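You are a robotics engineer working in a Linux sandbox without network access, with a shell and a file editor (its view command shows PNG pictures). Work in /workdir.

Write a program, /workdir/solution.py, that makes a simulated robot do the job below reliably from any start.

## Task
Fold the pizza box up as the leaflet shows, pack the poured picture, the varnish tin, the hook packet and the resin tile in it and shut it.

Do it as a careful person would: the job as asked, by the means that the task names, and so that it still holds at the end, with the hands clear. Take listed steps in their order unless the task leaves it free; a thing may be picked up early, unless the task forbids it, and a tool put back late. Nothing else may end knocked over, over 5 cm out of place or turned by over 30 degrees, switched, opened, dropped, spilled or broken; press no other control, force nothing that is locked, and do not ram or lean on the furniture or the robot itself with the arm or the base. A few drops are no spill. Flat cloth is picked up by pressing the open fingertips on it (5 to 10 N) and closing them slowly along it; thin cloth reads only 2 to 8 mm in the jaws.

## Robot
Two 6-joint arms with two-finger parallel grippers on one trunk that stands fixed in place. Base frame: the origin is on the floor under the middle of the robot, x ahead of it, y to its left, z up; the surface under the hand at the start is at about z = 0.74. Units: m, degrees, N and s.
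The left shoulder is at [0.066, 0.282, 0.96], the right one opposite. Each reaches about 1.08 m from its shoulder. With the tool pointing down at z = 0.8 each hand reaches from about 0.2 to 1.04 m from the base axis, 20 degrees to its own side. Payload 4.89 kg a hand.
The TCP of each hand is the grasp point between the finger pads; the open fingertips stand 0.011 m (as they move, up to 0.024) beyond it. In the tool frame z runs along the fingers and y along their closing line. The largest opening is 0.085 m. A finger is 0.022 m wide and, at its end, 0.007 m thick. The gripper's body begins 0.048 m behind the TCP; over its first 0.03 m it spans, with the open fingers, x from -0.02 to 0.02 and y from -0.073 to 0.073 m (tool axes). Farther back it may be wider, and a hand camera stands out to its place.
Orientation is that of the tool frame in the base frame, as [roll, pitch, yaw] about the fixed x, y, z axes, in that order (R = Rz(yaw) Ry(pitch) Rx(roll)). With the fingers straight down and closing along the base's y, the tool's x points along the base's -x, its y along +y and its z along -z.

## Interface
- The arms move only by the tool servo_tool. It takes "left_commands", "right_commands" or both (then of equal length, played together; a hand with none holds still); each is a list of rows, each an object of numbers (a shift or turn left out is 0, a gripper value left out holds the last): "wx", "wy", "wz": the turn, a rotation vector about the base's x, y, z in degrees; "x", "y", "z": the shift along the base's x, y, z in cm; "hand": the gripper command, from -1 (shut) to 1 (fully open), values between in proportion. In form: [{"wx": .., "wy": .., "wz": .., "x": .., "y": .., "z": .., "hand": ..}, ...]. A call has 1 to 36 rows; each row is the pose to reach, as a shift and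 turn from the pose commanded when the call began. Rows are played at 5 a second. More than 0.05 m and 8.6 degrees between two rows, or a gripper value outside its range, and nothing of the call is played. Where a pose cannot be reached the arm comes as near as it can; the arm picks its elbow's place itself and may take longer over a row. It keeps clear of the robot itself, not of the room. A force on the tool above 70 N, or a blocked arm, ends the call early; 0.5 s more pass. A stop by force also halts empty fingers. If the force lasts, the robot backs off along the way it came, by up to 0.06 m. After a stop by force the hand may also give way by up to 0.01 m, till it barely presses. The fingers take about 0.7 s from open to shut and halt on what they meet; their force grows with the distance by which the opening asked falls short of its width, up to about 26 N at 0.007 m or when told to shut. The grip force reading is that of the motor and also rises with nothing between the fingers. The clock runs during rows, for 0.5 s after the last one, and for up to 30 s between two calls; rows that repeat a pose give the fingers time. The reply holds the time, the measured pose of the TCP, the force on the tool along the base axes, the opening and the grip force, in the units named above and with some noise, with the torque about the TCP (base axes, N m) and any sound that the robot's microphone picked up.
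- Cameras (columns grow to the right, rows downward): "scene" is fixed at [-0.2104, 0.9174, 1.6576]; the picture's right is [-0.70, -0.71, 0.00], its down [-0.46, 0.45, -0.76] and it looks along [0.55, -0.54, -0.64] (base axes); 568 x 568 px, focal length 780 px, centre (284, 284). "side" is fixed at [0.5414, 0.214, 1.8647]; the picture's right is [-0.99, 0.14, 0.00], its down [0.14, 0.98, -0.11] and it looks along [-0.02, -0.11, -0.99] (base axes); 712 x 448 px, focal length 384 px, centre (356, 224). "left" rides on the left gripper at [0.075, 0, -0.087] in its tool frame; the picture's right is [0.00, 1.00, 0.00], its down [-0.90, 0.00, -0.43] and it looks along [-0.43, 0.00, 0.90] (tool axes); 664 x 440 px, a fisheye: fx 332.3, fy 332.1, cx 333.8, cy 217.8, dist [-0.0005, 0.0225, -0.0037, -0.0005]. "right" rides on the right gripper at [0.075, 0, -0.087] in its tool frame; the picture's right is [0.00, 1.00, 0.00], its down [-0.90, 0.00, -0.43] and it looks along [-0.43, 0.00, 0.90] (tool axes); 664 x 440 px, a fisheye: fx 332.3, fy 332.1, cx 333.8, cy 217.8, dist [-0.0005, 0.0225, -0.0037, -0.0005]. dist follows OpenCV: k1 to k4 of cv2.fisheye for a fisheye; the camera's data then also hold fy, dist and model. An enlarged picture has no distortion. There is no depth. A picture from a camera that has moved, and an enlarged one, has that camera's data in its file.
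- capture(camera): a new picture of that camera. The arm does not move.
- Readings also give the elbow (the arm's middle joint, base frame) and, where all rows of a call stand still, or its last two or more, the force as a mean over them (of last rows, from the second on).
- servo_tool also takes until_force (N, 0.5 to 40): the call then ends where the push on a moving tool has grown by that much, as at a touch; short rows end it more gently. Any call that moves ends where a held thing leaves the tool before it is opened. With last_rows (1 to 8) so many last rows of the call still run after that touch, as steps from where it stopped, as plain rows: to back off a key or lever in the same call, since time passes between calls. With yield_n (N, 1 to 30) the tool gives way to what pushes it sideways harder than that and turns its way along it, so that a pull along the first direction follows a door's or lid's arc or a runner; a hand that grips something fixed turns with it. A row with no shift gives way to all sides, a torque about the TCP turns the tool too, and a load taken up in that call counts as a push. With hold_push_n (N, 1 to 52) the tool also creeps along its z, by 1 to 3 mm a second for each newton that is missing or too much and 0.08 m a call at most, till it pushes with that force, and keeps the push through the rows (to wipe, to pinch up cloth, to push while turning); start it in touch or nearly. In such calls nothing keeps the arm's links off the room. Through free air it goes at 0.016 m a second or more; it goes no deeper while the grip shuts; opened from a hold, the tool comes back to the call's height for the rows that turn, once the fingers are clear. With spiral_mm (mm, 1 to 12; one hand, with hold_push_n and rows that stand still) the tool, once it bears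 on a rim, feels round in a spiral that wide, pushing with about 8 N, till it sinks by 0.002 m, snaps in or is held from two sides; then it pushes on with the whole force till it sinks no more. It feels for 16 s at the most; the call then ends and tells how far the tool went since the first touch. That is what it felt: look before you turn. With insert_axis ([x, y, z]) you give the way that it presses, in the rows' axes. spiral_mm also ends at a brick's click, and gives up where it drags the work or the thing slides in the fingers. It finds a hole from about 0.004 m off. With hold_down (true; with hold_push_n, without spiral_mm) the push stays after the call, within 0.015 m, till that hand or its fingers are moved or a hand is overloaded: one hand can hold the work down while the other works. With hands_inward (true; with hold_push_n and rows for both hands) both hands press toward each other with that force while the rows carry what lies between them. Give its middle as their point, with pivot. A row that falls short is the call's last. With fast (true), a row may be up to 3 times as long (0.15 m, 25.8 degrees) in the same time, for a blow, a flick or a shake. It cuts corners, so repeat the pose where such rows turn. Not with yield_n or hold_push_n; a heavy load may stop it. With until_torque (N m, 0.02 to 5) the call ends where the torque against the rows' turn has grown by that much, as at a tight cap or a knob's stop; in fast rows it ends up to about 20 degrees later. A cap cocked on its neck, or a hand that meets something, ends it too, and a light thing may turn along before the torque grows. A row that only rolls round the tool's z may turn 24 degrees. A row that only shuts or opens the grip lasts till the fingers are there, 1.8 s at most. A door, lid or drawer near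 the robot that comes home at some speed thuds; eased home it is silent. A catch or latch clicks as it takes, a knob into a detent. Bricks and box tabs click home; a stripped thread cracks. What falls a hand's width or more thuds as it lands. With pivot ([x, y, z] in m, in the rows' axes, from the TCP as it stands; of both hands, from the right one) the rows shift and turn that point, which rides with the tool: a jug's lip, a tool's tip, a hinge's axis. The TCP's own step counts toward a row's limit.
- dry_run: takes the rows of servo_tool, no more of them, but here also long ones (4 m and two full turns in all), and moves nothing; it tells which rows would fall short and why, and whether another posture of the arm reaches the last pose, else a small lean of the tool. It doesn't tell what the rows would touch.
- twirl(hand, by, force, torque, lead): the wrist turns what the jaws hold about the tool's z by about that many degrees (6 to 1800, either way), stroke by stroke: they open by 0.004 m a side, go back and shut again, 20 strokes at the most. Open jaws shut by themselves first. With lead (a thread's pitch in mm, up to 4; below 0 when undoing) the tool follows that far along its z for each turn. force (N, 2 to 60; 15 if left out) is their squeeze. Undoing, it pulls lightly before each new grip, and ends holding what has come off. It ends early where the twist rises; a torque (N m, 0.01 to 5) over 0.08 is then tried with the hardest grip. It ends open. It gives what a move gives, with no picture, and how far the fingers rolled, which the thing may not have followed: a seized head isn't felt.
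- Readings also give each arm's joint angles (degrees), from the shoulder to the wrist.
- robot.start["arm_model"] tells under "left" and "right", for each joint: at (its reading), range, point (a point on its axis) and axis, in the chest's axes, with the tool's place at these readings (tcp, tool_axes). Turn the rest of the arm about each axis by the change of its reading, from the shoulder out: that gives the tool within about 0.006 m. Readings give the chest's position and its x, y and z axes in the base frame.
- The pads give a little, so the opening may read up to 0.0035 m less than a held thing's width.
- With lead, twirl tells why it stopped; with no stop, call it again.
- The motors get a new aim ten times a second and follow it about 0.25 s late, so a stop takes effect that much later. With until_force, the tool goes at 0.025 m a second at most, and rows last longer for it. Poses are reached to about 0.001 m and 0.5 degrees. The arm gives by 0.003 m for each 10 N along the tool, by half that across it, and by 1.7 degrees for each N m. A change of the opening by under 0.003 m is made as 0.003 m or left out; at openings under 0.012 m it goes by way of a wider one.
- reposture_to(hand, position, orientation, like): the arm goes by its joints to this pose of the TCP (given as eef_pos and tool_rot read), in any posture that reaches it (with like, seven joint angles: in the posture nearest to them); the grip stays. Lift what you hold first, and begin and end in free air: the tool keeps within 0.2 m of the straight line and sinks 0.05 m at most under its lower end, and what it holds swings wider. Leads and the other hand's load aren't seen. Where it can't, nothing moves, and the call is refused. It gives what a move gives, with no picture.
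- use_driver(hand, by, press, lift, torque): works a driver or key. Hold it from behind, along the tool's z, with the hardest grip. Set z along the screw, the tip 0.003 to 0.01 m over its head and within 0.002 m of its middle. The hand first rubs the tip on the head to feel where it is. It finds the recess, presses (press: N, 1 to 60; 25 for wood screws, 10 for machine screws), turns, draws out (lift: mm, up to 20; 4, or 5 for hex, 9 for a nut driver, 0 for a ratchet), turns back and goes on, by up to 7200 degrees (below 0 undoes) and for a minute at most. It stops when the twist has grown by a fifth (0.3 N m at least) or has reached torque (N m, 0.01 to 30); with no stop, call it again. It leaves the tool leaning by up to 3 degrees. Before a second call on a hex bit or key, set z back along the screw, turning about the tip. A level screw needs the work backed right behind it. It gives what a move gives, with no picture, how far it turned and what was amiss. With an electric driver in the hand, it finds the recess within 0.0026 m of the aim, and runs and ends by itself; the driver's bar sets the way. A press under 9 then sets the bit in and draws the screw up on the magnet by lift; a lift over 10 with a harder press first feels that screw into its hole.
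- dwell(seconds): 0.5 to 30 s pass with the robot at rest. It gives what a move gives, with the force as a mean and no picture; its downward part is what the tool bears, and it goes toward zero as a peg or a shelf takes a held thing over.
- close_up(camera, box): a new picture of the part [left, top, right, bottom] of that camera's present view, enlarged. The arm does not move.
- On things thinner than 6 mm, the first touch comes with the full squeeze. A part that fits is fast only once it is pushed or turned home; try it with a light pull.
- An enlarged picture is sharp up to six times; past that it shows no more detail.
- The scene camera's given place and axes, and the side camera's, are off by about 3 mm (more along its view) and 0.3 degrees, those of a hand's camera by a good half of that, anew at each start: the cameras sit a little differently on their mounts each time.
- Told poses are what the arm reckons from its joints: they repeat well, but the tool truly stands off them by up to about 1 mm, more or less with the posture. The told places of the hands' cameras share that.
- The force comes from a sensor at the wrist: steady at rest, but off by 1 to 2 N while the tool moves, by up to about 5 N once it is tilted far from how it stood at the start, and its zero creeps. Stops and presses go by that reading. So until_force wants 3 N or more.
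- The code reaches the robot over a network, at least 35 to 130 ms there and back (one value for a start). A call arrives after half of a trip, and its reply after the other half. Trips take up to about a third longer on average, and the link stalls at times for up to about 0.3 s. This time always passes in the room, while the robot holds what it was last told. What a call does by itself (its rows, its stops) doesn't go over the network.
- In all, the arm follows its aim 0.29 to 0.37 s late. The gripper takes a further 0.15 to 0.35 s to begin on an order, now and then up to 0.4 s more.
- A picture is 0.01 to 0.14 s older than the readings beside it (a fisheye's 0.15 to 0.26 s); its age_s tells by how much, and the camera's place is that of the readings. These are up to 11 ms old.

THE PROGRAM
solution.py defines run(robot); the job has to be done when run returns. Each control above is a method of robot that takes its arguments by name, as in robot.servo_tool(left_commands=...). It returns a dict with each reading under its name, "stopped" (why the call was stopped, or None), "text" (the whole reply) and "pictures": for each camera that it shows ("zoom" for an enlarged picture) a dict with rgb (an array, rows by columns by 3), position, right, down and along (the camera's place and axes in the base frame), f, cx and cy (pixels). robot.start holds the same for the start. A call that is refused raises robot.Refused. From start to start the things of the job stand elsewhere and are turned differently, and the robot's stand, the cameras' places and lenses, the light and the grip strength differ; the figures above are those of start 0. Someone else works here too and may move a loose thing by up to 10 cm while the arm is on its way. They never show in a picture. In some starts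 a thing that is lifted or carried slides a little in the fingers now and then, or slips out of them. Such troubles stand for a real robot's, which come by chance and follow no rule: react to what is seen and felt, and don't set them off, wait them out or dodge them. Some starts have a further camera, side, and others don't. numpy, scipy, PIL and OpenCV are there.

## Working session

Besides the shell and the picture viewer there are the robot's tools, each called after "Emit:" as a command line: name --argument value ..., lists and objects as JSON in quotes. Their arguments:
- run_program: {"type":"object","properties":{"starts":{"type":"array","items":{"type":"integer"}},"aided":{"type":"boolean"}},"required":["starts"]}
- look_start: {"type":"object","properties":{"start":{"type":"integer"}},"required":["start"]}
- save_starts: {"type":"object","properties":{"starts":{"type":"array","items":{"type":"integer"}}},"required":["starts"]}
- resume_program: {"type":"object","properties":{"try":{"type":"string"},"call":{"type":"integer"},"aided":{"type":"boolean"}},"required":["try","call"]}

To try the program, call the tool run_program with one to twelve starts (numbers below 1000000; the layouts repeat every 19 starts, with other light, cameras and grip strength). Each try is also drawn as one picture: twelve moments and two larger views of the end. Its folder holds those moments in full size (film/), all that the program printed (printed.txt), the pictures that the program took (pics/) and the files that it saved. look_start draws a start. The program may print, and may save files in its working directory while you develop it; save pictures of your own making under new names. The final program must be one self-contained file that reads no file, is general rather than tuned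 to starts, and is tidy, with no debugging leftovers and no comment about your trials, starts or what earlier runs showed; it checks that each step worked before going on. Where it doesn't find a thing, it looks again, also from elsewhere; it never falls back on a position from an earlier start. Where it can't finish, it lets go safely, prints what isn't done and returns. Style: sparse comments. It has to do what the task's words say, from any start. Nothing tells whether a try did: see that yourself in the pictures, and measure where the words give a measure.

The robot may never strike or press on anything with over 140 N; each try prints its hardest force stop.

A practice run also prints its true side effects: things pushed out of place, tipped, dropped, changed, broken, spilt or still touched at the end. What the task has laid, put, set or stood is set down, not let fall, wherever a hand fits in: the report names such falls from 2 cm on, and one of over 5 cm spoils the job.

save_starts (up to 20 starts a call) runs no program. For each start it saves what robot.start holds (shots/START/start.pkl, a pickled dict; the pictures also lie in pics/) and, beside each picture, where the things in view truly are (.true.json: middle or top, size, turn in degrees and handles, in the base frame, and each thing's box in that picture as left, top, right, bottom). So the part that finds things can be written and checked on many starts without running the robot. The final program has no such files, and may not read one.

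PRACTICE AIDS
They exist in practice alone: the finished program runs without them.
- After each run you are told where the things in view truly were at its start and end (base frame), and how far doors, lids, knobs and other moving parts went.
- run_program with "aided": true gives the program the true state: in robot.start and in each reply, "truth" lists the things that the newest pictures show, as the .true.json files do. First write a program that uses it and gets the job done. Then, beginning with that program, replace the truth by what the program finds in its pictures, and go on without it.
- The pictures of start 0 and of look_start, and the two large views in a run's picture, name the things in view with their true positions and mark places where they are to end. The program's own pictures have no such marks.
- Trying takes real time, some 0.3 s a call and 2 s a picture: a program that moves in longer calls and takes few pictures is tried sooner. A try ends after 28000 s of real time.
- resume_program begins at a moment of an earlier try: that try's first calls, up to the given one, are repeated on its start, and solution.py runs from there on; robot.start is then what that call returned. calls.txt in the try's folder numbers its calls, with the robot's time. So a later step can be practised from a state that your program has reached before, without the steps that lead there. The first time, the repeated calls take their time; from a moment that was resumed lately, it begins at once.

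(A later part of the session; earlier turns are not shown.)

```bash
cd /workdir && ./P | grep -v "held thing left" | head -50; grep "grip<lay_flat" runs/060*/log.txt | cut -c1-100 | head -20
```

```text
### /workdir/runs/060_start44
DROP picture 0 [43 -92]
seek askew picture [43 -71 35] y128 err[7 4] z46 tilt33
seek askew picture [25 -102 35] y111 err[-19 30] z44 tilt31
seek askew picture [25 -102 35] y111 err[-19 30] z44 tilt31
lay_flat !!True
674 lay_flat<pick F[12 -102 69]f[0 0 -0]w0 !!['stopped in row 2 (left hand): LEFT']
lay_flat !!False
way_out [11 -33 0] from [-12 -30 8] push
seek askew picture [50 -54 35] y90 err[5 3] z39 tilt24
seek top picture [167 -294 0] y179 err[-2 2] z8 tilt0
lay_flat !!True
782 carry<dev_carry F[112 -201 63]f[1 0 -1]w39 !!['stopped in row 9 (left hand): LEFT']
seek top picture [117 -218 0] y-177 err[-1 1] z8 tilt0
816 carry<dev_carry F[35 -32 100]f[0 0 -0]w42 !!['stopped in row 13 (left hand): LEFT']
seek top picture [54 -81 51] y-134 err[-1 -1] z59 tilt1
!!PACKED picture ('[0 52 11]', 0)
DROP tin 0 [-29 -91]
seek askew tin [-31 -80 3] y89 err[-2 4] z26 tilt87
seek askew tin [29 -261 18] y89 err[-2 5] z21 tilt153
lay_flat !!True
track !!NO c0.10 moved[0 0]y0.0 box[50.5 -191.7]y-1 back=30/16
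track !!NO c0.05 moved[0 0]y0.0 box[50.5 -191.7]y-1 back=30/16
track !!NO c0.06 moved[0 0]y0.0 box[50.5 -191.7]y-1 
!!FAILED the box cannot be made out
DROP hooks 0 [66 -2]
track !!NO c0.03 moved[0 0]y0.0 box[-6.9 -276.8]y-18 back=30/19
see_item !!NO picture [-0 52 3] y90 err[25 -346] z11 tilt0
seek askew hooks [66 -2 3] y45 err[-2 0] z9 tilt0
track !!NO c0.02 moved[0 0]y0.0 box[-6.9 -276.8]y-18 back=30/19
track !!NO c0.02 moved[0 0]y0.0 box[-6.9 -276.8]y-18 back=30/19
track !!NO c0.07 moved[0 0]y0.0 box[-6.9 -276.8]y-18 back=30/19
!!FAILED the box cannot be made out
DROP tile 0 [103 -3]
track !!NO c0.07 moved[0 0]y0.0 box[-6.9 -276.8]y-18 back=30/19
see_item !!NO picture [-0 52 3] y90 err[25 -346] z11 tilt0
seek top tile [126 -49 0] y102 err[-1 1] z8 tilt180
track !!NO c0.09 moved[0 0]y0.0 box[-6.9 -276.8]y-18 back=30/19
track !!NO c0.05 moved[0 0]y0.0 box[-6.9 -276.8]y-18 back=30/19
track !!NO c0.11 moved[0 0]y0.0 box[-6.9 -276.8]y-18 back=30/19
!!FAILED the box cannot be made out
track !!NO c0.09 moved[0 0]y0.0 box[-6.9 -276.8]y-18 back=30/19
track !!NO c0.05 moved[0 0]y0.0 box[-6.9 -276.8]y-18 back=30/19
track !!NO c0.10 moved[0 0]y0.0 box[-6.9 -276.8]y-18 back=30/19
!!FAILED the box cannot be made out
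615 grip<lay_flat F[43 -69 78]f[-10 0 26]w34 box[16.9 -0.6]y1 
629 grip<lay_flat F[37 -303 28]f[0 1 0]w42 
673 grip<lay_flat F[11 -100 84]f[-12 -2 36]w8 box[-0.4 -24.4]y1 
732 grip<lay_flat F[51 -55 72]f[-0 -2 9]w50 box[1.6 8.8]y-0 
742 grip<lay_flat F[168 -285 54]f[0 0 -0]w59 
915 grip<lay_flat F[-31 -80 50]f[1 1 0]w27 inner=88 box[-28.3 9.8]y-16 
925 grip<lay_flat F[28 -311 44]f[1 -0 -2]w38 back=25 box[52.9 -210.7]y-1t20 
```

```bash
cd /workdir && ls && wc -l src/*.py
```

```text
L
P
__pycache__
ds.py
geo.py
jumps.py
layouts.pkl
mk.sh
mont.py
mounts.pkl
mounts.py
old
pics
runs
shots
solution.py
src
start0
t_c22.py
t_cal.py
t_close.py
t_col.py
t_conf.py
t_conf2.py
t_conf3.py
t_dr.py
t_find.py
t_geo.py
t_h24.py
t_items.py
t_lay.py
t_lib.py
t_misc.py
t_ov.py
t_reach.py
t_reach2.py
t_rect.py
t_show.py
t_si.py
t_tb.py
t_track.py
tab.py
top.py
top2.py
util.py
v
  138 src/aid.py
  302 src/bench.py
  235 src/core.py
   35 src/inject.py
  704 src/job.py
  169 src/log.py
   20 src/resume.py
  469 src/see.py
   34 src/x.py
 2106 total
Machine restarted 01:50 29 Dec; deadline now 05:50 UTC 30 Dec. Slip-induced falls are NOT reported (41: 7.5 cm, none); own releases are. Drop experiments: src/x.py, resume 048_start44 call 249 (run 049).
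Added seek/free/way_out/faces (old/src_048 = before). src/inject.py injects rim drops; ./P prints item log
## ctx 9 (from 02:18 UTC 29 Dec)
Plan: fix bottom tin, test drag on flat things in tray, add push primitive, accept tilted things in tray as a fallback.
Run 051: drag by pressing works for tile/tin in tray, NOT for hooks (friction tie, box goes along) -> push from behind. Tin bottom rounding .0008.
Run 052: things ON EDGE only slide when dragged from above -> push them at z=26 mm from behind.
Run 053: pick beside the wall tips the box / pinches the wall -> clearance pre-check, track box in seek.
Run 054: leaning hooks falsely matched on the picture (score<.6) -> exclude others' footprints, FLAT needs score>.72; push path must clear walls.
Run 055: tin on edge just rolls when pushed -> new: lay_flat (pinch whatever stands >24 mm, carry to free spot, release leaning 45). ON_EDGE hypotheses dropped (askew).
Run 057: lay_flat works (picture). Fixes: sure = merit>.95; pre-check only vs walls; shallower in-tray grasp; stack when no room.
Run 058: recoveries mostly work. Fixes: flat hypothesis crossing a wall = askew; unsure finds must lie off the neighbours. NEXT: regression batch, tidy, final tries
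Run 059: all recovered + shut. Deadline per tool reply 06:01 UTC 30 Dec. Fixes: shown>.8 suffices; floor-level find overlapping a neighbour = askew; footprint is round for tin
```

```bash
cd /workdir && cat src/job.py
```

```text
SPAN = {name: size[name != 'hooks'] for name, size in SIZES.items()}


def clearance(points, pose):
    middles, radii = hull(*pose, False)
    return (np.linalg.norm(points[:, None] - middles, axis=-1) - radii).min(initial=1)


class Handling(Bench):
    """Picking things up and setting them down."""
    shoves = 0

    def opening(self, name):
        return min(SPAN[name] + (0.01 if self.in_tray(self.items[name][0]) else 0.024), OPEN)

    def grasp_point(self, name):
        p = self.items[name][0]
        return p + UP * (0.007 if self.in_tray(p) else 0.003)

    def obstacles(self, name):
        return np.concatenate([around(a[:, :2])[:, 0] + UP * (a[0, 2] + 0.015) for a in self.others(name)] + [self.walls()])

    def room(self, name, cam, obstacles):
        """How far the fingers stay from these points as they close on a thing."""
        p = self.grasp_point(name)
        if self.faces[name] == 'askew':
            return min(clearance(obstacles, tips(np.r_[p[:2], self.table + 0.028], cam, g)) for g in (0.07, 0.045, 0.02))
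        return clearance(obstacles, tips(p, cam, self.opening(name)))

    def grasp_heading(self, h, name):
        """Where the camera points: clear of the neighbours and the leaflet, and easy on the wrist."""
        (p, yaw), obstacles = self.items[name], self.obstacles(name)
        turns = {'picture': (0, 180), 'hooks': (90, 270), 'tile': range(0, 360, 90)}.get(name)
        if name == 'tin' or name != 'picture' and self.faces[name] == 'askew':
            turns = range(0, 360, 15)

        def cost(a):
            twist = abs(wrap(a - inward(h, p)))
            c = twist + 1000 * (twist > 160) + 4e4 * max(0.005 - self.room(name, level(a), obstacles), 0)
            if p[0] > self.edge + 0.3:
                c += 150 * (abs(cosd(a)) + (sind(a) * p[1] < 0) * abs(sind(a)))
            return c
        return level(min((yaw + t for t in turns), key=cost))

    def hover(self, h, name, z):
        p = self.items[name][0]
        z = max(z, self.height(p, p) + 0.015 - p[2])
        self.go({h: tips(p + UP * z, self.grasp_heading(h, name), OPEN)}, z=0.1, rest=2, slack=0.03)
        return self.see_item(self.shots(h), name)

    def gripping(self, h, name):
        return -0.0045 < self.width(h) - SPAN[name] < 0.004

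    def close_in(self, h, name):
        """True once a thing is seen lying still under the hand."""
        low = False
        for _ in range(7):
            p = self.items[name][0]
            seen = self.hover(h, name, 0.04 if low else 0.11)
            if not seen and not low:
                break
            if seen and low and np.linalg.norm(self.items[name][0] - p) < 0.008:
                return True
            low = seen
        if self.stayed(h, name):
            self.faces[name] = 'askew'
        return False

    def stayed(self, h, name):
        p = self.items[name][0]
        self.seek(h, name)
        return np.linalg.norm((self.items[name][0] - p)[:2]) < 0.008

    def pick(self, h, name):
        """Grasp a thing, or else make it easier to grasp at the next try."""
        if self.faces[name] == 'askew':
            if not self.lay_flat(h, name):
                self.shove(h, name)
            return False
        if not self.close_in(h, name):
            return False
        p, cam, g = self.items[name][0], self.grasp_heading(h, name), self.opening(name)
        if self.room(name, cam, self.walls()) > -0.004:
            grasp = tips(self.grasp_point(name), cam, SPAN[name])[0]
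            over = grasp + UP * 0.025 if self.height(p, p) < self.table + 0.02 else np.r_[grasp[:2], self.p[h][2]]
            self.move({h: (over, tool(-UP, cam), g)}, rest=2)
            if not self.move({h: (grasp,)}, step=0.005, until_force=8):
                self.grip(h, SPAN[name] - 0.008)
                self.move({h: ()}, rest=1)
                if self.gripping(h, name):
                    return True
                self.grip(h, g)
            self.rise(h)
            if not self.stayed(h, name):
                return False
        self.shove(h, name)
        return False

    def lay_flat(self, h, name):
        """Pinch a thing that leans or stands on edge, and lay it over on the table. False if nothing stands that high."""
        cam, spot = self.grasp_heading(h, name), self.free_spot(h, name)
        p, R, _ = tips(np.r_[self.items[name][0][:2], self.table + 0.025], cam, 0.018)
        self.go({h: (p + UP * 0.07, R, 0.07)})
        self.move({h: (p,)}, step=0.004, until_force=4)
        self.grip(h, 0.0)
        self.move({h: ()}, rest=1)
        g = self.width(h)
        if g < 0.01:
            self.release(h)
            return False
        outward = level(90 * side_of(h))
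        # Held by its edges it is only turned, to be taken by its faces next.
        cam, z = (BACK, -UP - outward) if g < 0.028 else (outward, -UP)
        self.go({h: tips(spot + UP * 0.06, cam, g, z)[:2]}, z=0.13, slack=0.02)
        self.move({h: (self.p[h] - UP * 0.055,)}, step=0.003, until_force=3)
        self.grip(h, g + 0.008)
        self.move({h: (self.p[h] - unit(z) * 0.07,)}, step=0.01)
        self.items[name] = (spot, 0)
        self.seek(h, name)
        return True

    def way_out(self, h, name):
        """A shift that takes a thing into the open, and where and how the shut fingers go down for it."""
        (p, yaw), obstacles, plans = self.items[name], self.obstacles(name), []
        corners, steps = footprint(name, p, yaw) - p, np.linspace(0, 1, 4)
        for a, length, turn, pushing in product(range(0, 360, 15), (0.02, 0.035, 0.05), (0, 90), {False, self.shoves % 3 > 0}):
            d, cam = level(a), level(inward(h, p) + wrap(a + turn - inward(h, p), 180))
            start = np.r_[p[:2], self.table + 0.02] - pushing * (UP * 0.012 + d * ((corners @ d).max() + 0.014))
            room = min(clearance(obstacles, tips(start + d * length * t, cam, 0.0)) for t in steps)
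            gaps = [distance(obstacles, name, p + d * length * t, yaw) for t in steps]
            merit = min(gaps[-1], 0.03) + min(gaps) + 5 * min(room, 0) + 0.02 * pushing - 0.1 * length
            merit += 0.004 * cosd(a - 110 * self.shoves)
            merit -= (not self.in_tray(p)) * max(abs(p[0] + d[0] * length - self.edge - 0.17) - 0.1, 0)
            plans.append((merit, d * length, start, cam, pushing))
        return max(plans, key=lambda plan: plan[0])[1:]

    def shove(self, h, name):
        """Push a thing that lies too near a wall or a neighbour, or else press lightly on it and draw it along."""
        self.shoves += 1
        by, start, cam, pushing = self.way_out(h, name)
        P = lambda z: tips(np.r_[start[:2], self.table + z], cam, 0.0)
        self.go({h: P(0.08)})
        self.move({h: P(-0.003)}, step=0.003, until_force=3)
        if pushing:
            self.move({h: [(self.p[h] + UP * 0.003,), (self.p[h] + UP * 0.003 + by * 1.1,)]}, step=0.004, until_force=10)
        else:
            self.move({h: (self.p[h] + by,)}, step=0.004, rest=1, hold_push_n=4)
        self.release(h)
        self.seek(h, name)

    def carry(self, h, route):
        """Keep low, except over the box."""
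        for p, cam in route:
            z = max(self.table + 0.062, self.height(p, p) + 0.05)
            self.move({h: self.way(h, (np.r_[p[:2], z], tool(-UP, cam)), 0.062)}, step=0.03, carrying=True, slack=0.02)
        self.move({h: ()}, rest=2, carrying=True, slack=0.02)

    def set_down(self, h, name, spot, cam):
        if not self.gripping(h, name):
            raise Snag('dropped')
        p, R, _ = tips(spot - UP * 0.002, cam, SPAN[name])
        self.move({h: (np.r_[p[:2], self.p[h][2]], R)}, rest=1, carrying=True)
        self.move({h: (p,)}, step=0.003, until_force=4, carrying=True)
        if self.pos(h)[2] > p[2] + 0.018:
            raise Snag('something is in the way')
        self.grip(h, SPAN[name] + 0.007)
        self.items[name] = (spot, heading(cam) + 90 * (name == 'hooks'))
        self.rise(h, 0.07, step=0.015)

    def give_up(self, h, name, origin):
        """Take a thing that is still held back to where it lay, or else lower it on the spot."""
        held = lambda: self.gripping(h, name) and self.g[h] < SPAN[name]
        if held():
            with suppress(Snag):
                self.carry(h, [origin])
                return self.set_down(h, name, *origin)
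        self.items[name] = (np.r_[self.pos(h)[:2], self.table], self.items[name][1])
        if held():
            self.move({h: (self.items[name][0] + UP * 0.02,)}, step=0.003, until_force=4, slack=1)
            self.grip(h, SPAN[name] + 0.007)

    def transfer(self, name, deliver):
        """Pick a thing up, deliver it and see where it is. True if it was set down as meant."""
        h = 'left' if self.items[name][0][1] > 0 else 'right'
        self.park(other(h))
        if not self.pick(h, name):
            return False
        origin = (self.items[name][0], self.R[h][:, 0])
        try:
            deliver(h, name)
        except Snag:
            self.give_up(h, name, origin)
            self.seek(h, name)
            return False
        p = self.items[name][0]
        self.go({h: tips(np.r_[p[:2], max(self.table + 0.11, self.height(p, p) + 0.03)], self.R[h][:, 0], OPEN)}, rest=2, slack=1)
        if not self.see_item(self.shots(h), name):
            self.seek(h, name)
        return True


SPOTS = {'picture': (0.0, 0.051), 'tin': (-0.052, -0.024), 'hooks': (0.001, -0.019), 'tile': (0.053, -0.024)}
STANDING = dict.fromkeys(['front', 'top', 'inner', ('side', -1), ('side', 1), ('ear', -1, -1), ('ear', 1, -1)], 90)


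class Job(Handling):
    curled = False

    def angle(self, name):
        return self.angles.get(name, 0)

    # Laying the blank square at the table's edge, so that its near flaps overhang

    def notches(self):
        return {self.F: (0.0983, -0.166), self.L: (0.0895, 0.34)}

    def offsets(self):
        return {h: self.at(0, v)[0] - self.edge - INSET for h, (_, v) in self.notches().items()}

    def laid_out(self, slack=0.0):
        off = self.offsets()
        overhangs = off[self.F] < 0.005 or self.angle('front') > 25
        square = max(map(abs, off.values())) < 0.009 + slack
        return overhangs and square and abs(self.work_frame().o[1] - self.box.o[1]) < 0.012 + slack

    def in_the_way(self):
        return [name for name, q in self.items.items()
                if not self.in_tray(q[0]) and any(overlap(footprint(name, *q), a) for a in self.work_area())]

    def put_aside(self, h, name):
        spot = self.free_spot(h, name)
        self.carry(h, [(spot, BACK)])
        self.set_down(h, name, spot, BACK)

    def nudge(self, h, by):
        """Push one end of the blank away from the edge."""
        u, v = (-0.1365, 0.25) if h == self.L else (-0.15, -0.07)
        P = lambda gap, z: tips(self.at(u - gap, v, z), -self.u, 0.0)
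        self.go({h: P(0.012, 0.02)})
        self.move({h: [P(0.012, -0.006), P(by, -0.006), P(by + 0.005, -0.006)]}, step=0.01)

    def draw(self):
        """Pull the blank along by a fingertip in a notch at each end of its far side."""
        goal, notches = self.work_frame(), self.notches()
        P = lambda h, box, gap, z: tips(box.at(notches[h][0] + gap, notches[h][1], z), -box.u, 0.0)
        self.go({h: P(h, self.box, 0.006, 0.012) for h in HANDS})
        self.move({h: P(h, self.box, 0.006, -0.002) for h in HANDS}, step=0.003, rest=2)
        stages = [self.box.toward(goal, t) for t in np.linspace(0, 1, 6)]
        self.move({h: [P(h, box, 0, -0.002) for box in stages] for h in HANDS}, step=0.012, rest=2)
        self.move({h: P(h, goal, 0.004, 0.01) for h in HANDS})
        self.box = goal

    def make_room(self):
        for _ in range(3):
            for name in self.in_the_way():
                self.until(lambda: name not in self.in_the_way(), lambda _: self.transfer(name, self.put_aside),
                           f'the {NAMES[name]} stays in the way', tries=6)

    def recheck(self):
        """Something may have been moved into the way."""
        for h in HANDS:
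            self.release(h)
        shots = self.overview(self.edge + 0.1) + self.overview(self.edge + 0.27)
        for name in SIZES:
            self.find(name, shots)
        self.make_room()

    def lay_out(self):
        def shift(_):
            if self.in_the_way():
                self.make_room()
                self.locate(self.over_blank())
            off = self.offsets()
            short = [h for h in HANDS if off[h] + 0.25 * off[other(h)] < -0.005 and off[h] < 0]
            try:
                if short:
                    h = min(short, key=off.get)
                    self.nudge(h, 0.75 * off[h])
                else:
                    self.draw()
            except Snag:
                self.back_off(*HANDS)
            self.locate(self.over_blank())
        self.until(self.laid_out, shift, "the blank does not come to the table's edge")
        self.make_room()

    def put_back(self):
        """Bring a box that has shifted back to its place, by a wall if one stands."""
        if self.angle(('side', -1)) < 70:
            return self.lay_out()
        self.make_room()
        self.park(self.L)
        h, goal = self.F, self.work_frame()

        def P(box, g):
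            if locked(self.angles):
                return tips(box.at(0, -EAR, 0.024), -box.u, g)
            return tips(box.at(-SIDE, -0.02, 0.024), -box.v, g)
        self.go({h: P(self.box, 0.045)})
        self.grip(h, 0.0)
        self.move({h: [P(self.box.toward(goal, t), 0.0) for t in np.linspace(0, 1, 4)]}, step=0.012, turn=3, rest=2)
        self.adopt(goal, self.angles)
        self.grip(h, 0.03)
        self.locate(self.look(self.above(h, -0.03, 0.15)))

    # Folding: one hand presses the box down while the other works on it

    def hold(self, h, u, v, force):
        cam, push = self.own(h), dict(hold_push_n=force, hold_down=True)
        self.go({h: tips(self.at(u, v, 0.009), cam, 0.0)})
        self.move({h: tips(self.at(u, v), cam, 0.0)}, step=0.003)
        self.move({h: ()}, rest=4, **push)
        self.move({h: (self.p[h] + self.force(h) * [1, 1, 0] / 4000,)}, rest=2, **push)

    def secure(self, h, view, u, v, force):
        holder = other(h)

        def held():
            return np.linalg.norm((self.pos(holder) - self.at(u, v))[:2]) < 0.015 and self.force(holder)[2] > 0.6 * force

        def take_hold(_):
            for k in HANDS:
                self.release(k)
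            if not self.laid_out(0.014):
                self.put_back()
            self.go(self.above(h, *view), slack=1)
            self.hold(holder, u, v, force)
            self.locate(self.shots(*HANDS))
        self.until(lambda: held() and self.laid_out(0.014), take_hold, 'the box cannot be held down')

    def fold(self, name, least, h, view, hold, act, moved):
        """Work on a panel till it is seen to stay at the least angle."""
        def attempt(n):
            if n == 2:
< truncated lines 337-403 >
..._: self.turn_ear(h, s, end),
                          {('side', s): (78, 89, 100), ('ear', s, end): (-50, 86, 100)})

    def raise_front(self, _):
        """Get a finger under the corner that overhangs the table, and swing the front wall up."""
        h, corner = self.F, min(-0.082, self.edge - 0.0145 - self.at(0, -0.197)[0])
        P = lambda u, r, t, lean: pad(self.at(u, -END - r * cosd(t), r * sind(t)), -self.v, lean, -self.u, 0.04)
        self.go({h: P(corner, 0.11, 5, 38)}, z=0.09)
        if self.move({h: P(corner, 0.109, -4.7, 38)}, step=0.004, until_force=6):
            raise Snag("the table's edge is in the way")
        lift = ((0.092, -5.6, 38), (0.089, 8, 42), (0.084, 22, 48), (0.064, 43, 48))
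        self.move({h: [P(corner, *q) for q in lift]}, step=0.006, rest=1)
        self.move({h: P(0, 0.064, 48, 48)}, step=0.015)
        self.move({h: [P(0, 0.064, t, np.interp(t, [45, 90], [48, 18])) for t in np.linspace(55, 93.5, 6)]}, rest=1)
        self.move({h: [P(0, 0.075, 53, 40), P(0, 0.125, 37, 45)]}, rest=1)

    def roll_front(self):
        """Roll the inner wall over the ears with one finger while the other backs the front wall, then pinch them."""
        h, out, cam, hinge, crest = self.F, -self.v, -self.u, self.at(0, -END), WALL - CARD / 2

        def P(s, z, a, g):
            return pad(hinge - out * (s - g * cosd(a)) + UP * (z - g * sind(a)), out, a, cam, g)

        def push(s0, z0, rho, t, a, g=None):
            """The inner finger on a panel that leans inward by t from its crease at (s0, z0)."""
            d, n = np.array([sind(t), cosd(t)]), np.array([cosd(t), -sind(t)])
            across, up = np.array([cosd(a), sind(a)]), np.array([-sind(a), cosd(a)])
            corners = [0 * up, PAD * across, 0.0135 * across + 0.006 * up]
            q = np.array([s0, z0]) + d * rho - n * (CARD / 2 + max(c @ n for c in corners))
            return P(q[0], q[1], a, (q[0] + np.interp(t, [140, 175], [0.004, CARD / 2])) / cosd(a) if g is None else g)

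        def over(low, high):
            t = np.linspace(low, high, 5)
            rho, a = np.interp(t, [90, 120, 165], [0.03, 0.032, 0.04]), np.interp(t, [90, 160], [25, 0])
            self.move({h: [push(0.0067, crest, *q) for q in zip(rho, t, a)]}, rest=3)
        if self.curled:
            self.go({h: P(-0.008, 0.078, 45, 0.068)}, z=0.13)
            self.move({h: P(0.046, 0.078, 45, 0.068)}, step=0.008, rest=2)
        else:
            self.go({h: P(-0.105, 0.055, 45, 0.042)}, z=0.13)
            self.move({h: [push(0, CARD / 2, 0.08, t, 45, 0.042) for t in np.linspace(-45, 0, 8)]}, step=0.012, rest=1)
            for low, high in ((15, 45), (55, 85)):
                self.move({h: [push(0.003, crest, 0.032, t, np.interp(t, [15, 85], [45, 25]), 0.042)
                               for t in np.linspace(low, high, 4)]}, rest=1)
            self.curled = True
            over(90, 105)
        over(110, 120)
        over(125, 150)
        T = lambda s, z, g: tips(hinge + self.v * (s - g / 2) + UP * z, cam, g)
        self.move({h: [T(0.033, 0.014, 0.036), T(0.033, 0.002, 0.036)]}, step=0.003, rest=2)
        for g in (0.026, 0.02, 0.015, 0.01):
            self.move({h: T(g - 0.0015, 0.003, g)}, step=0.002, rest=4)
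        self.grip(h, 0.0)
        self.grip(h, 0.075)
        self.rise(h, step=0.015)

    def seat_front(self, u):
        h, P = self.F, lambda z: tips(self.at(u, -0.0895, z), -self.u, 0.0)
        self.go({h: P(0.058)})
        self.move({h: P(0.051)}, step=0.003)
        self.move({h: ()}, rest=8, hold_push_n=20)
        self.release(h)

    def fold_front(self):
        h, view, hold, clicks = self.F, (-0.1, 0.14, -self.u), (0, 0.055, 35), self.clicks
        straight = {'front': (0, 44, 70), 'top': (-4, 1, 40), 'inner': (-4, 1, 30)}
        curled = {'front': (25, 50, 70), 'top': (20, 57, 84), 'inner': (0, 57, 84)}
        tabs_home = lambda: self.clicks >= clicks + 2
        self.fold('front', 25, h, view, hold, self.raise_front, straight)

        def check():
            for v in (-0.1, -0.15):
                shots = self.look(self.above(h, v, *view[1:]))
                if self.confirm(shots, STANDING, {}, 'top', 0.45 if tabs_home() else 0.75):
                    return
            self.locate(shots, curled if self.curled else straight)

        def roll(_):
            self.secure(h, view, *hold)
            try:
                self.roll_front()
            except Snag:
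                self.back_off(h)
            check()
            for u in (0, 0.04, -0.04):
                if locked(self.angles) and (u == 0 or not tabs_home()):
                    self.seat_front(u)
                    check()
        self.until(lambda: locked(self.angles), roll, 'the front wall does not lock')

    def crease_lid(self):
        """The wings and the flap are creased while the table still backs the lid."""
        for s in ENDS:
            wing = ('wing', s)
            self.fold(wing, 88, self.L, (0.3,), (0, 0.17, 50), lambda n: self.crease(self.L, wing, 0.285, 0.039, 169, n),
                      {wing: (0, 95, 120)})
        self.fold('flap', 45, self.L, (0.33,), (0.04, 0.175, 50), lambda n: self.crease(self.L, 'flap', -0.05, 0.039, 104, n),
                  {'flap': (0, 56, 100)})
        self.release(self.F)

    # Raising and shutting the lid

    def front(self, v, z, lean):
        """The shut fingers, leaning outward, with their inner corner at (v, z)."""
        p, R, g = tips(self.at(0, v, z), -self.v, 0.0, self.v * sind(lean) - UP * cosd(lean))
        return p + R[:, 0] * 0.011, R, g

    def brace(self):
        """Steady the box by the top of its front wall."""
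        self.go({self.F: self.front(-0.125, 0.08, 50)})
        self.move({self.F: self.front(-0.078, 0.08, 50)}, step=0.02)
        self.move({self.F: self.front(-0.080, 0.062, 50)}, step=0.003, rest=2)

    def view_tray(self, moved=None):
        self.park(self.L)
        self.locate(self.look(self.above(self.F, -0.03, 0.15)), moved)
        if not self.laid_out(0.02):
            self.put_back()

    def lift_lid(self):
        """Take the lid by its flap and swing it upright, which creases the back wall."""
        h = self.L

        def P(t, g=0.0):
            lean = min(t - 30, 45)
            flap = self.v * cosd(t + 60) + UP * sind(t + 60)
            point = self.at(0, END + (FLAP - END) * cosd(t), CARD / 2 + (FLAP - END) * sind(t)) + flap * 0.02
            return tips(point, -self.u, g, self.v * sind(lean) - UP * cosd(lean))
        self.brace()
        start = self.angle('back') + 0.8 * self.angle('lid')
        p, R, g = P(start, 0.04)
        self.go({h: (p - R[:, 2] * 0.04, R, g)}, z=0.09)
        self.move({h: (p,)}, step=0.02, rest=1)
        self.grip(h, 0.0)
        if self.width(h) > 0.001:
            self.move({h: [P(t) for t in np.linspace(start, 88, 14)]}, rest=2)
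            self.wait(6)
            self.move({h: [P(t) for t in np.linspace(80, 38, 6)]}, rest=2)
        self.grip(h, 0.04)
        self.move({h: (self.p[h] - self.R[h][:, 2] * 0.07,)})

    def raise_lid(self):
        def attempt(_):
            self.locate(self.look(self.above(self.F, -0.05)))
            if not self.laid_out(0.02):
                self.put_back()
            try:
                self.lift_lid()
            except Snag:
                self.back_off(*HANDS)
            self.rise(self.L, 0.25, slack=1)
            self.view_tray({'back': (0, 31, 60), 'lid': (-4, 3, 30)})
        self.until(lambda: self.angle('back') >= 18, attempt, 'the lid does not come up')

    def behind(self, phi, r, lean, g):
        """The forward finger on the outside of the lid; phi counts from lying flat, r from the lid's crease."""
        wall = min(phi, 90)
        d, n = np.array([-cosd(phi), sind(phi)]), np.array([-sind(phi), -cosd(phi)])
        e, z = np.array([cosd(lean), sind(lean)]), np.array([sind(lean), -cosd(lean)])
        c = min([g / 2 * e, (g / 2 + PAD) * e, (g / 2 + 0.0135) * e - 0.006 * z], key=lambda c: c @ n)
        s, up = np.array([-cosd(wall), sind(wall)]) * (LID - END) + [0, CARD / 2] + d * r + n * CARD / 2 - c
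        return tips(self.at(0, END - s, up), -self.u, g, -self.v * z[0] + UP * z[1])

    def astride(self, phi):
        """The open hand with one finger on the lid and one behind the back wall."""
        r = 0.08
        for _ in range(4):
            lean = np.degrees(np.arcsin((WALL + r * sind(phi) - 0.036) / OPEN))
            r = (OPEN * cosd(lean) - 0.002) / -cosd(phi)
        return self.behind(phi, r, lean, OPEN)

    def lower_lid(self):
        """One hand brings the lid over and down while the other tucks its flap in and presses it home."""
        F, L, B = self.F, self.L, self.behind
        self.brace()
        self.go({L: tips(self.at(0, 0.37, 0.03), -self.u, 0.0, -self.v * sind(60) - UP * cosd(60))}, z=0.2)
        self.move({L: [B(phi, 0.165, np.interp(phi, [60, 130], [60, 45]), 0.0) for phi in np.linspace(15, 135, 13)]}, rest=1)
        self.move({L: [B(140, 0.12, 40, 0.04), B(145, 0.085, 38, OPEN), B(150, 0.08, 34, OPEN)]}, step=0.015, rest=1)
        self.move({F: [(self.p[F] + UP * 0.008,), self.front(-0.125, 0.078, 50), self.front(-0.125, 0.075, 25)]}, step=0.02)
        self.move({L: [self.astride(160), self.astride(165)]}, step=0.01, rest=2)
        self.move({F: self.front(-0.081, 0.074, 25)}, step=0.005, rest=2)
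        for phi, z in ((168, 0.066), (171.5, 0.06), (176, 0.059)):
            self.move({F: self.front(-0.082, z, 25), L: self.astride(phi)}, step=0.003, rest=2)
        self.move({F: [self.front(-0.1, 0.065, 25), self.front(-0.1, 0.1, 25), self.front(-0.06, 0.1, 10)]}, step=0.015, rest=1)
        self.move({F: self.front(-0.06, 0.054, 10)}, step=0.003, rest=2, until_force=15)
        self.move({L: (self.p[L] + UP * 0.1 + self.v * 0.03,)}, step=0.01)
        self.wait(6)
        self.move({F: (self.p[F] + UP * 0.1,)}, step=0.01)

    def is_shut(self):
        return self.angle('back') >= 80 and self.angle('back') + self.angle('lid') >= 176

    def view_lid(self):
        for h in HANDS:
            self.rise(h, 0.25, slack=1)
        self.park(self.L)
        self.wait(4)
        for v in (-0.05, -0.12):
            shots = self.look(self.above(self.F, v, 0.23))
            if self.confirm(shots, {'back': 88, 'lid': 92, 'flap': 87}, {'lid': (70, 96)}, 'lid'):
                return
        self.locate(shots, {'lid': (0, 55, 80), 'back': (20, 88, 92)})

    def shut(self):
        def attempt(_):
            self.view_tray()
            try:
                self.lower_lid()
            except Snag:
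                self.back_off(*HANDS)
            self.view_lid()
        self.until(self.is_shut, attempt, 'the lid does not stay shut')

    def slide_on(self):
        """Push the shut box away from the edge till all of it stands on the table."""
        def attempt(_):
            self.shut()
            by = self.edge + 0.12 - self.box.o[0]
            P = lambda u: tips(self.at(-0.1055 + u, 0, 0.02), -self.u, OPEN)
            self.go({self.F: P(-0.015)}, z=0.09)
            self.move({self.F: [P(by), P(by - 0.015)]}, step=0.006)
            self.adopt(Frame(self.at(by, 0), self.box.yaw), self.angles)
            self.view_lid()
        self.until(lambda: self.is_shut() and self.box.o[0] > self.edge + 0.1, attempt, "the box stays at the table's edge")
        self.park(self.F)

    # Packing

    def inside(self, name, p, yaw):
        u, v, _ = self.box.local(footprint(name, p, yaw)).T
        return np.abs(u).max() < 0.083 and v.min() > -0.081 and v.max() < 0.089

    def tray_spot(self, name):
        """The thing's own place in the box, or the nearest with room for it and the fingers, or else the top of another."""
        along_u = heading(self.u)
        yaw, taken = along_u + 90 * (name == 'hooks'), self.others(name)
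        for du, dv in sorted(np.mgrid[-0.11:0.11:45j, -0.11:0.11:45j].reshape(2, -1).T, key=np.linalg.norm):
            p = self.at(SPOTS[name][0] + du, SPOTS[name][1] + dv, CARD)
            needs = footprint(name, p, yaw, 0.003), rectangle(p, along_u, 0.024, SPAN[name] + 0.022)
            fits = self.inside(name, p, yaw) and self.box.local(needs[1])[:, 1].min() > -0.072
            if fits and not any(overlap(a, b) for a in needs for b in taken):
                return p
        for n, (p, _) in self.items.items():
            if n != name and self.inside(name, p, yaw):
                return p + UP * SIZES[n][2]
        raise Snag('no room in the box')

    def put_in(self, h, name):
        u, v, _ = self.box.local(self.items[name][0])
        route = []
        if v > 0.15:
            route = [(self.at(0.185, v), self.v), (self.at(0.185, 0.03), self.v)]
        elif np.hypot(u, v) > 0.26:
            route = [(self.at(*np.array([min(u, 0.185), v]) * 0.23 / np.hypot(min(u, 0.185), v)), self.R[h][:, 0])]
        self.carry(h, route + [(self.tray_spot(name), -self.u)])
        self.track(self.shots(*HANDS))
        self.set_down(h, name, self.tray_spot(name), -self.u)

    def stow(self, name, settled):
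        """A thing that has fallen into the box is set down anew, as long as that seems to be possible."""
        tries = 0

        def packed():
            neat = self.faces[name] != 'askew' and self.inside(name, *self.items[name])
            return neat and (settled or tries > 3) or tries > 7 and self.in_tray(self.items[name][0])

        def attempt(n):
            nonlocal settled, tries
            tries += 1
            if n or not self.laid_out(0.02):
                self.view_tray()
            settled = self.transfer(name, self.put_in)
        self.until(packed, attempt, f'the {NAMES[name]} does not lie in the box', tries=10)

    def pack(self):
        for name in SIZES:
            self.stow(name, False)
        for name in SIZES:
            self.view_tray()
            if not self.see_item(self.shots(self.F), name):
                self.seek(self.F, name)
            self.stow(name, True)


def run(robot):
    job = Job(robot)
    steps = [('find the box and the things', job.survey), ('measure the blank', job.calibrate),
             ('lay the blank out', job.lay_out), ('fold the sides', job.fold_sides), ('fold the ears', job.fold_ears),
             ('lock the front wall', job.fold_front), ('crease the wings and the flap', job.crease_lid),
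             ('raise the lid', job.raise_lid), ('pack the things', job.pack), ('shut the box', job.shut),
             ("slide it clear of the table's edge", job.slide_on)]
    for i, (_, step) in enumerate(steps):
        try:
            step()
        except (Failed, Snag, robot.Refused) as error:
            print(f'Stopped: {error}. Not done: ' + ', '.join(what for what, _ in steps[i:]) + '.')
            try:
                job.back_off(*HANDS)
            except (Snag, robot.Refused):
                print('A hand could not be lifted clear.')
            return
    print('The box is folded, packed and shut.')
```

```bash
cd /workdir && sed -n 335,406p src/job.py
```

```text
        def attempt(n):
            if n == 2:
                self.recheck()
            self.secure(h, view, *hold)
            try:
                act(n)
            except Snag:
                self.back_off(h)
            self.locate(self.look(self.above(h, *view)), moved)
        self.until(lambda: self.angle(name) >= least, attempt, 'a fold does not stay')

    def pry(self, h, hinge, out, r, cam, load):
        """Push the card's edge towards its crease and carry it up by friction."""
        P = lambda s, z: pad(hinge + out * s + UP * z, out, 5, cam, 0.04)
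        self.go({h: P(r + 0.007, 0.008)}, z=0.09)
        arc = [P((r - load) * cosd(t), (r - load) * sind(t)) for t in np.linspace(0, 40, 12)]
        self.move({h: [P(r + 0.007, -0.0035), P(r - load, -0.0035), P(r - load, -0.0035)] + arc}, step=0.004, rest=1)
        self.move({h: [P(r * cosd(40) + 0.012, r * sind(40)), P(r + 0.014, 0.012)]}, step=0.02)

    def crease(self, h, name, along_crease, r, over, attempt):
        """Raise a flap and fold it past its place, since it springs back."""
        _, point, way, _ = PANELS[name]
        out = self.u * way[0] + self.v * way[1]
        hinge = self.at(*point) + (self.v if way[0] else self.u) * along_crease
        cam = self.own(h) if way[0] else -self.u
        P = lambda s, z, lean, g=0.04: pad(hinge + out * s + UP * z, out, lean, cam, g)
        if (hinge + out * (r - 0.01))[0] < self.edge - 0.008:
            self.go({h: P(r + 0.006, 0.012, 20, 0.06)}, z=0.1, slack=0.008)
            grip = r - 0.004 - 0.001 * attempt
            start = [P(r + 0.006, -0.011, 20, 0.06)]
            start += [P(grip * cosd(t) - 0.004, grip * sind(t) - 0.011, 20, 0.06) for t in range(0, 41, 5)]
        else:
            self.pry(h, hinge - cam * 0.03 * abs(way[0]), out, r, cam, 0.009 + 0.002 * attempt)
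            start = [P(r + 0.012, 0, 15), P(r - 0.006, 0, 15), P(0.6 * r, 0.005, 26)]
        self.move({h: start + [P(0.45 * r, 0.45 * r, 22)]}, step=0.005, rest=1)
        rho = r - 0.008

        def Q(t):
            lean = np.interp(t, [70, 110], [20, 6])
            return P(rho * cosd(t) + CARD / 2 * sind(t), CARD / 2 + rho * sind(t) - CARD / 2 * cosd(t), lean)
        self.move({h: [Q(t) for t in np.linspace(70, over, 11)]}, rest=2)
        self.wait(7)
        self.move({h: [Q(t) for t in np.linspace(over - 15, over * 0.46, 6)]}, rest=1)

    def fold_sides(self):
        for s in ENDS:
            side = ('side', s)
            self.fold(side, 86, self.F, (-0.08,), (0, 0.065, 50), lambda n: self.crease(self.F, side, -0.05, 0.0475, 174, n),
                      {side: (0, 95, 110), ('ear', s, -1): (-60, -45, 0), ('ear', s, 1): (-60, -45, 0)})

    def turn_ear(self, h, s, end):
        """Straddle an ear with the fingers and turn it about its crease."""
        hinge, now = self.at(s * SIDE, end * EAR, 0.024), self.angle(('ear', s, end))

        def P(t, g=0.006):
            d = self.v * end * cosd(t) - self.u * s * sind(t)
            return tips(hinge + d * 0.041, d * s, g)
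        start = max(now, -18)
        self.go({h: P(start - 4, 0.07 if now < 20 else 0.04)}, z=0.09)
        self.move({h: P(start)}, turn=2, rest=3)
        self.move({h: [P(t) for t in np.linspace(start, 148, 23)]}, rest=2)
        self.wait(6)
        self.move({h: [P(t) for t in np.linspace(140, 85, 9)] + [P(85, 0.03)]}, rest=3)
        self.rise(h, 0.09)

    def fold_ears(self):
        for h, end, view, spot in ((self.F, -1, -0.08, 0.25), (self.L, 1, 0.11, -0.16)):
            for s in (1, -1):
                self.fold(('ear', s, end), 76, h, (view,), (0, spot, 25), lambda _: self.turn_ear(h, s, end),
                          {('side', s): (78, 89, 100), ('ear', s, end): (-50, 86, 100)})

    def raise_front(self, _):
```

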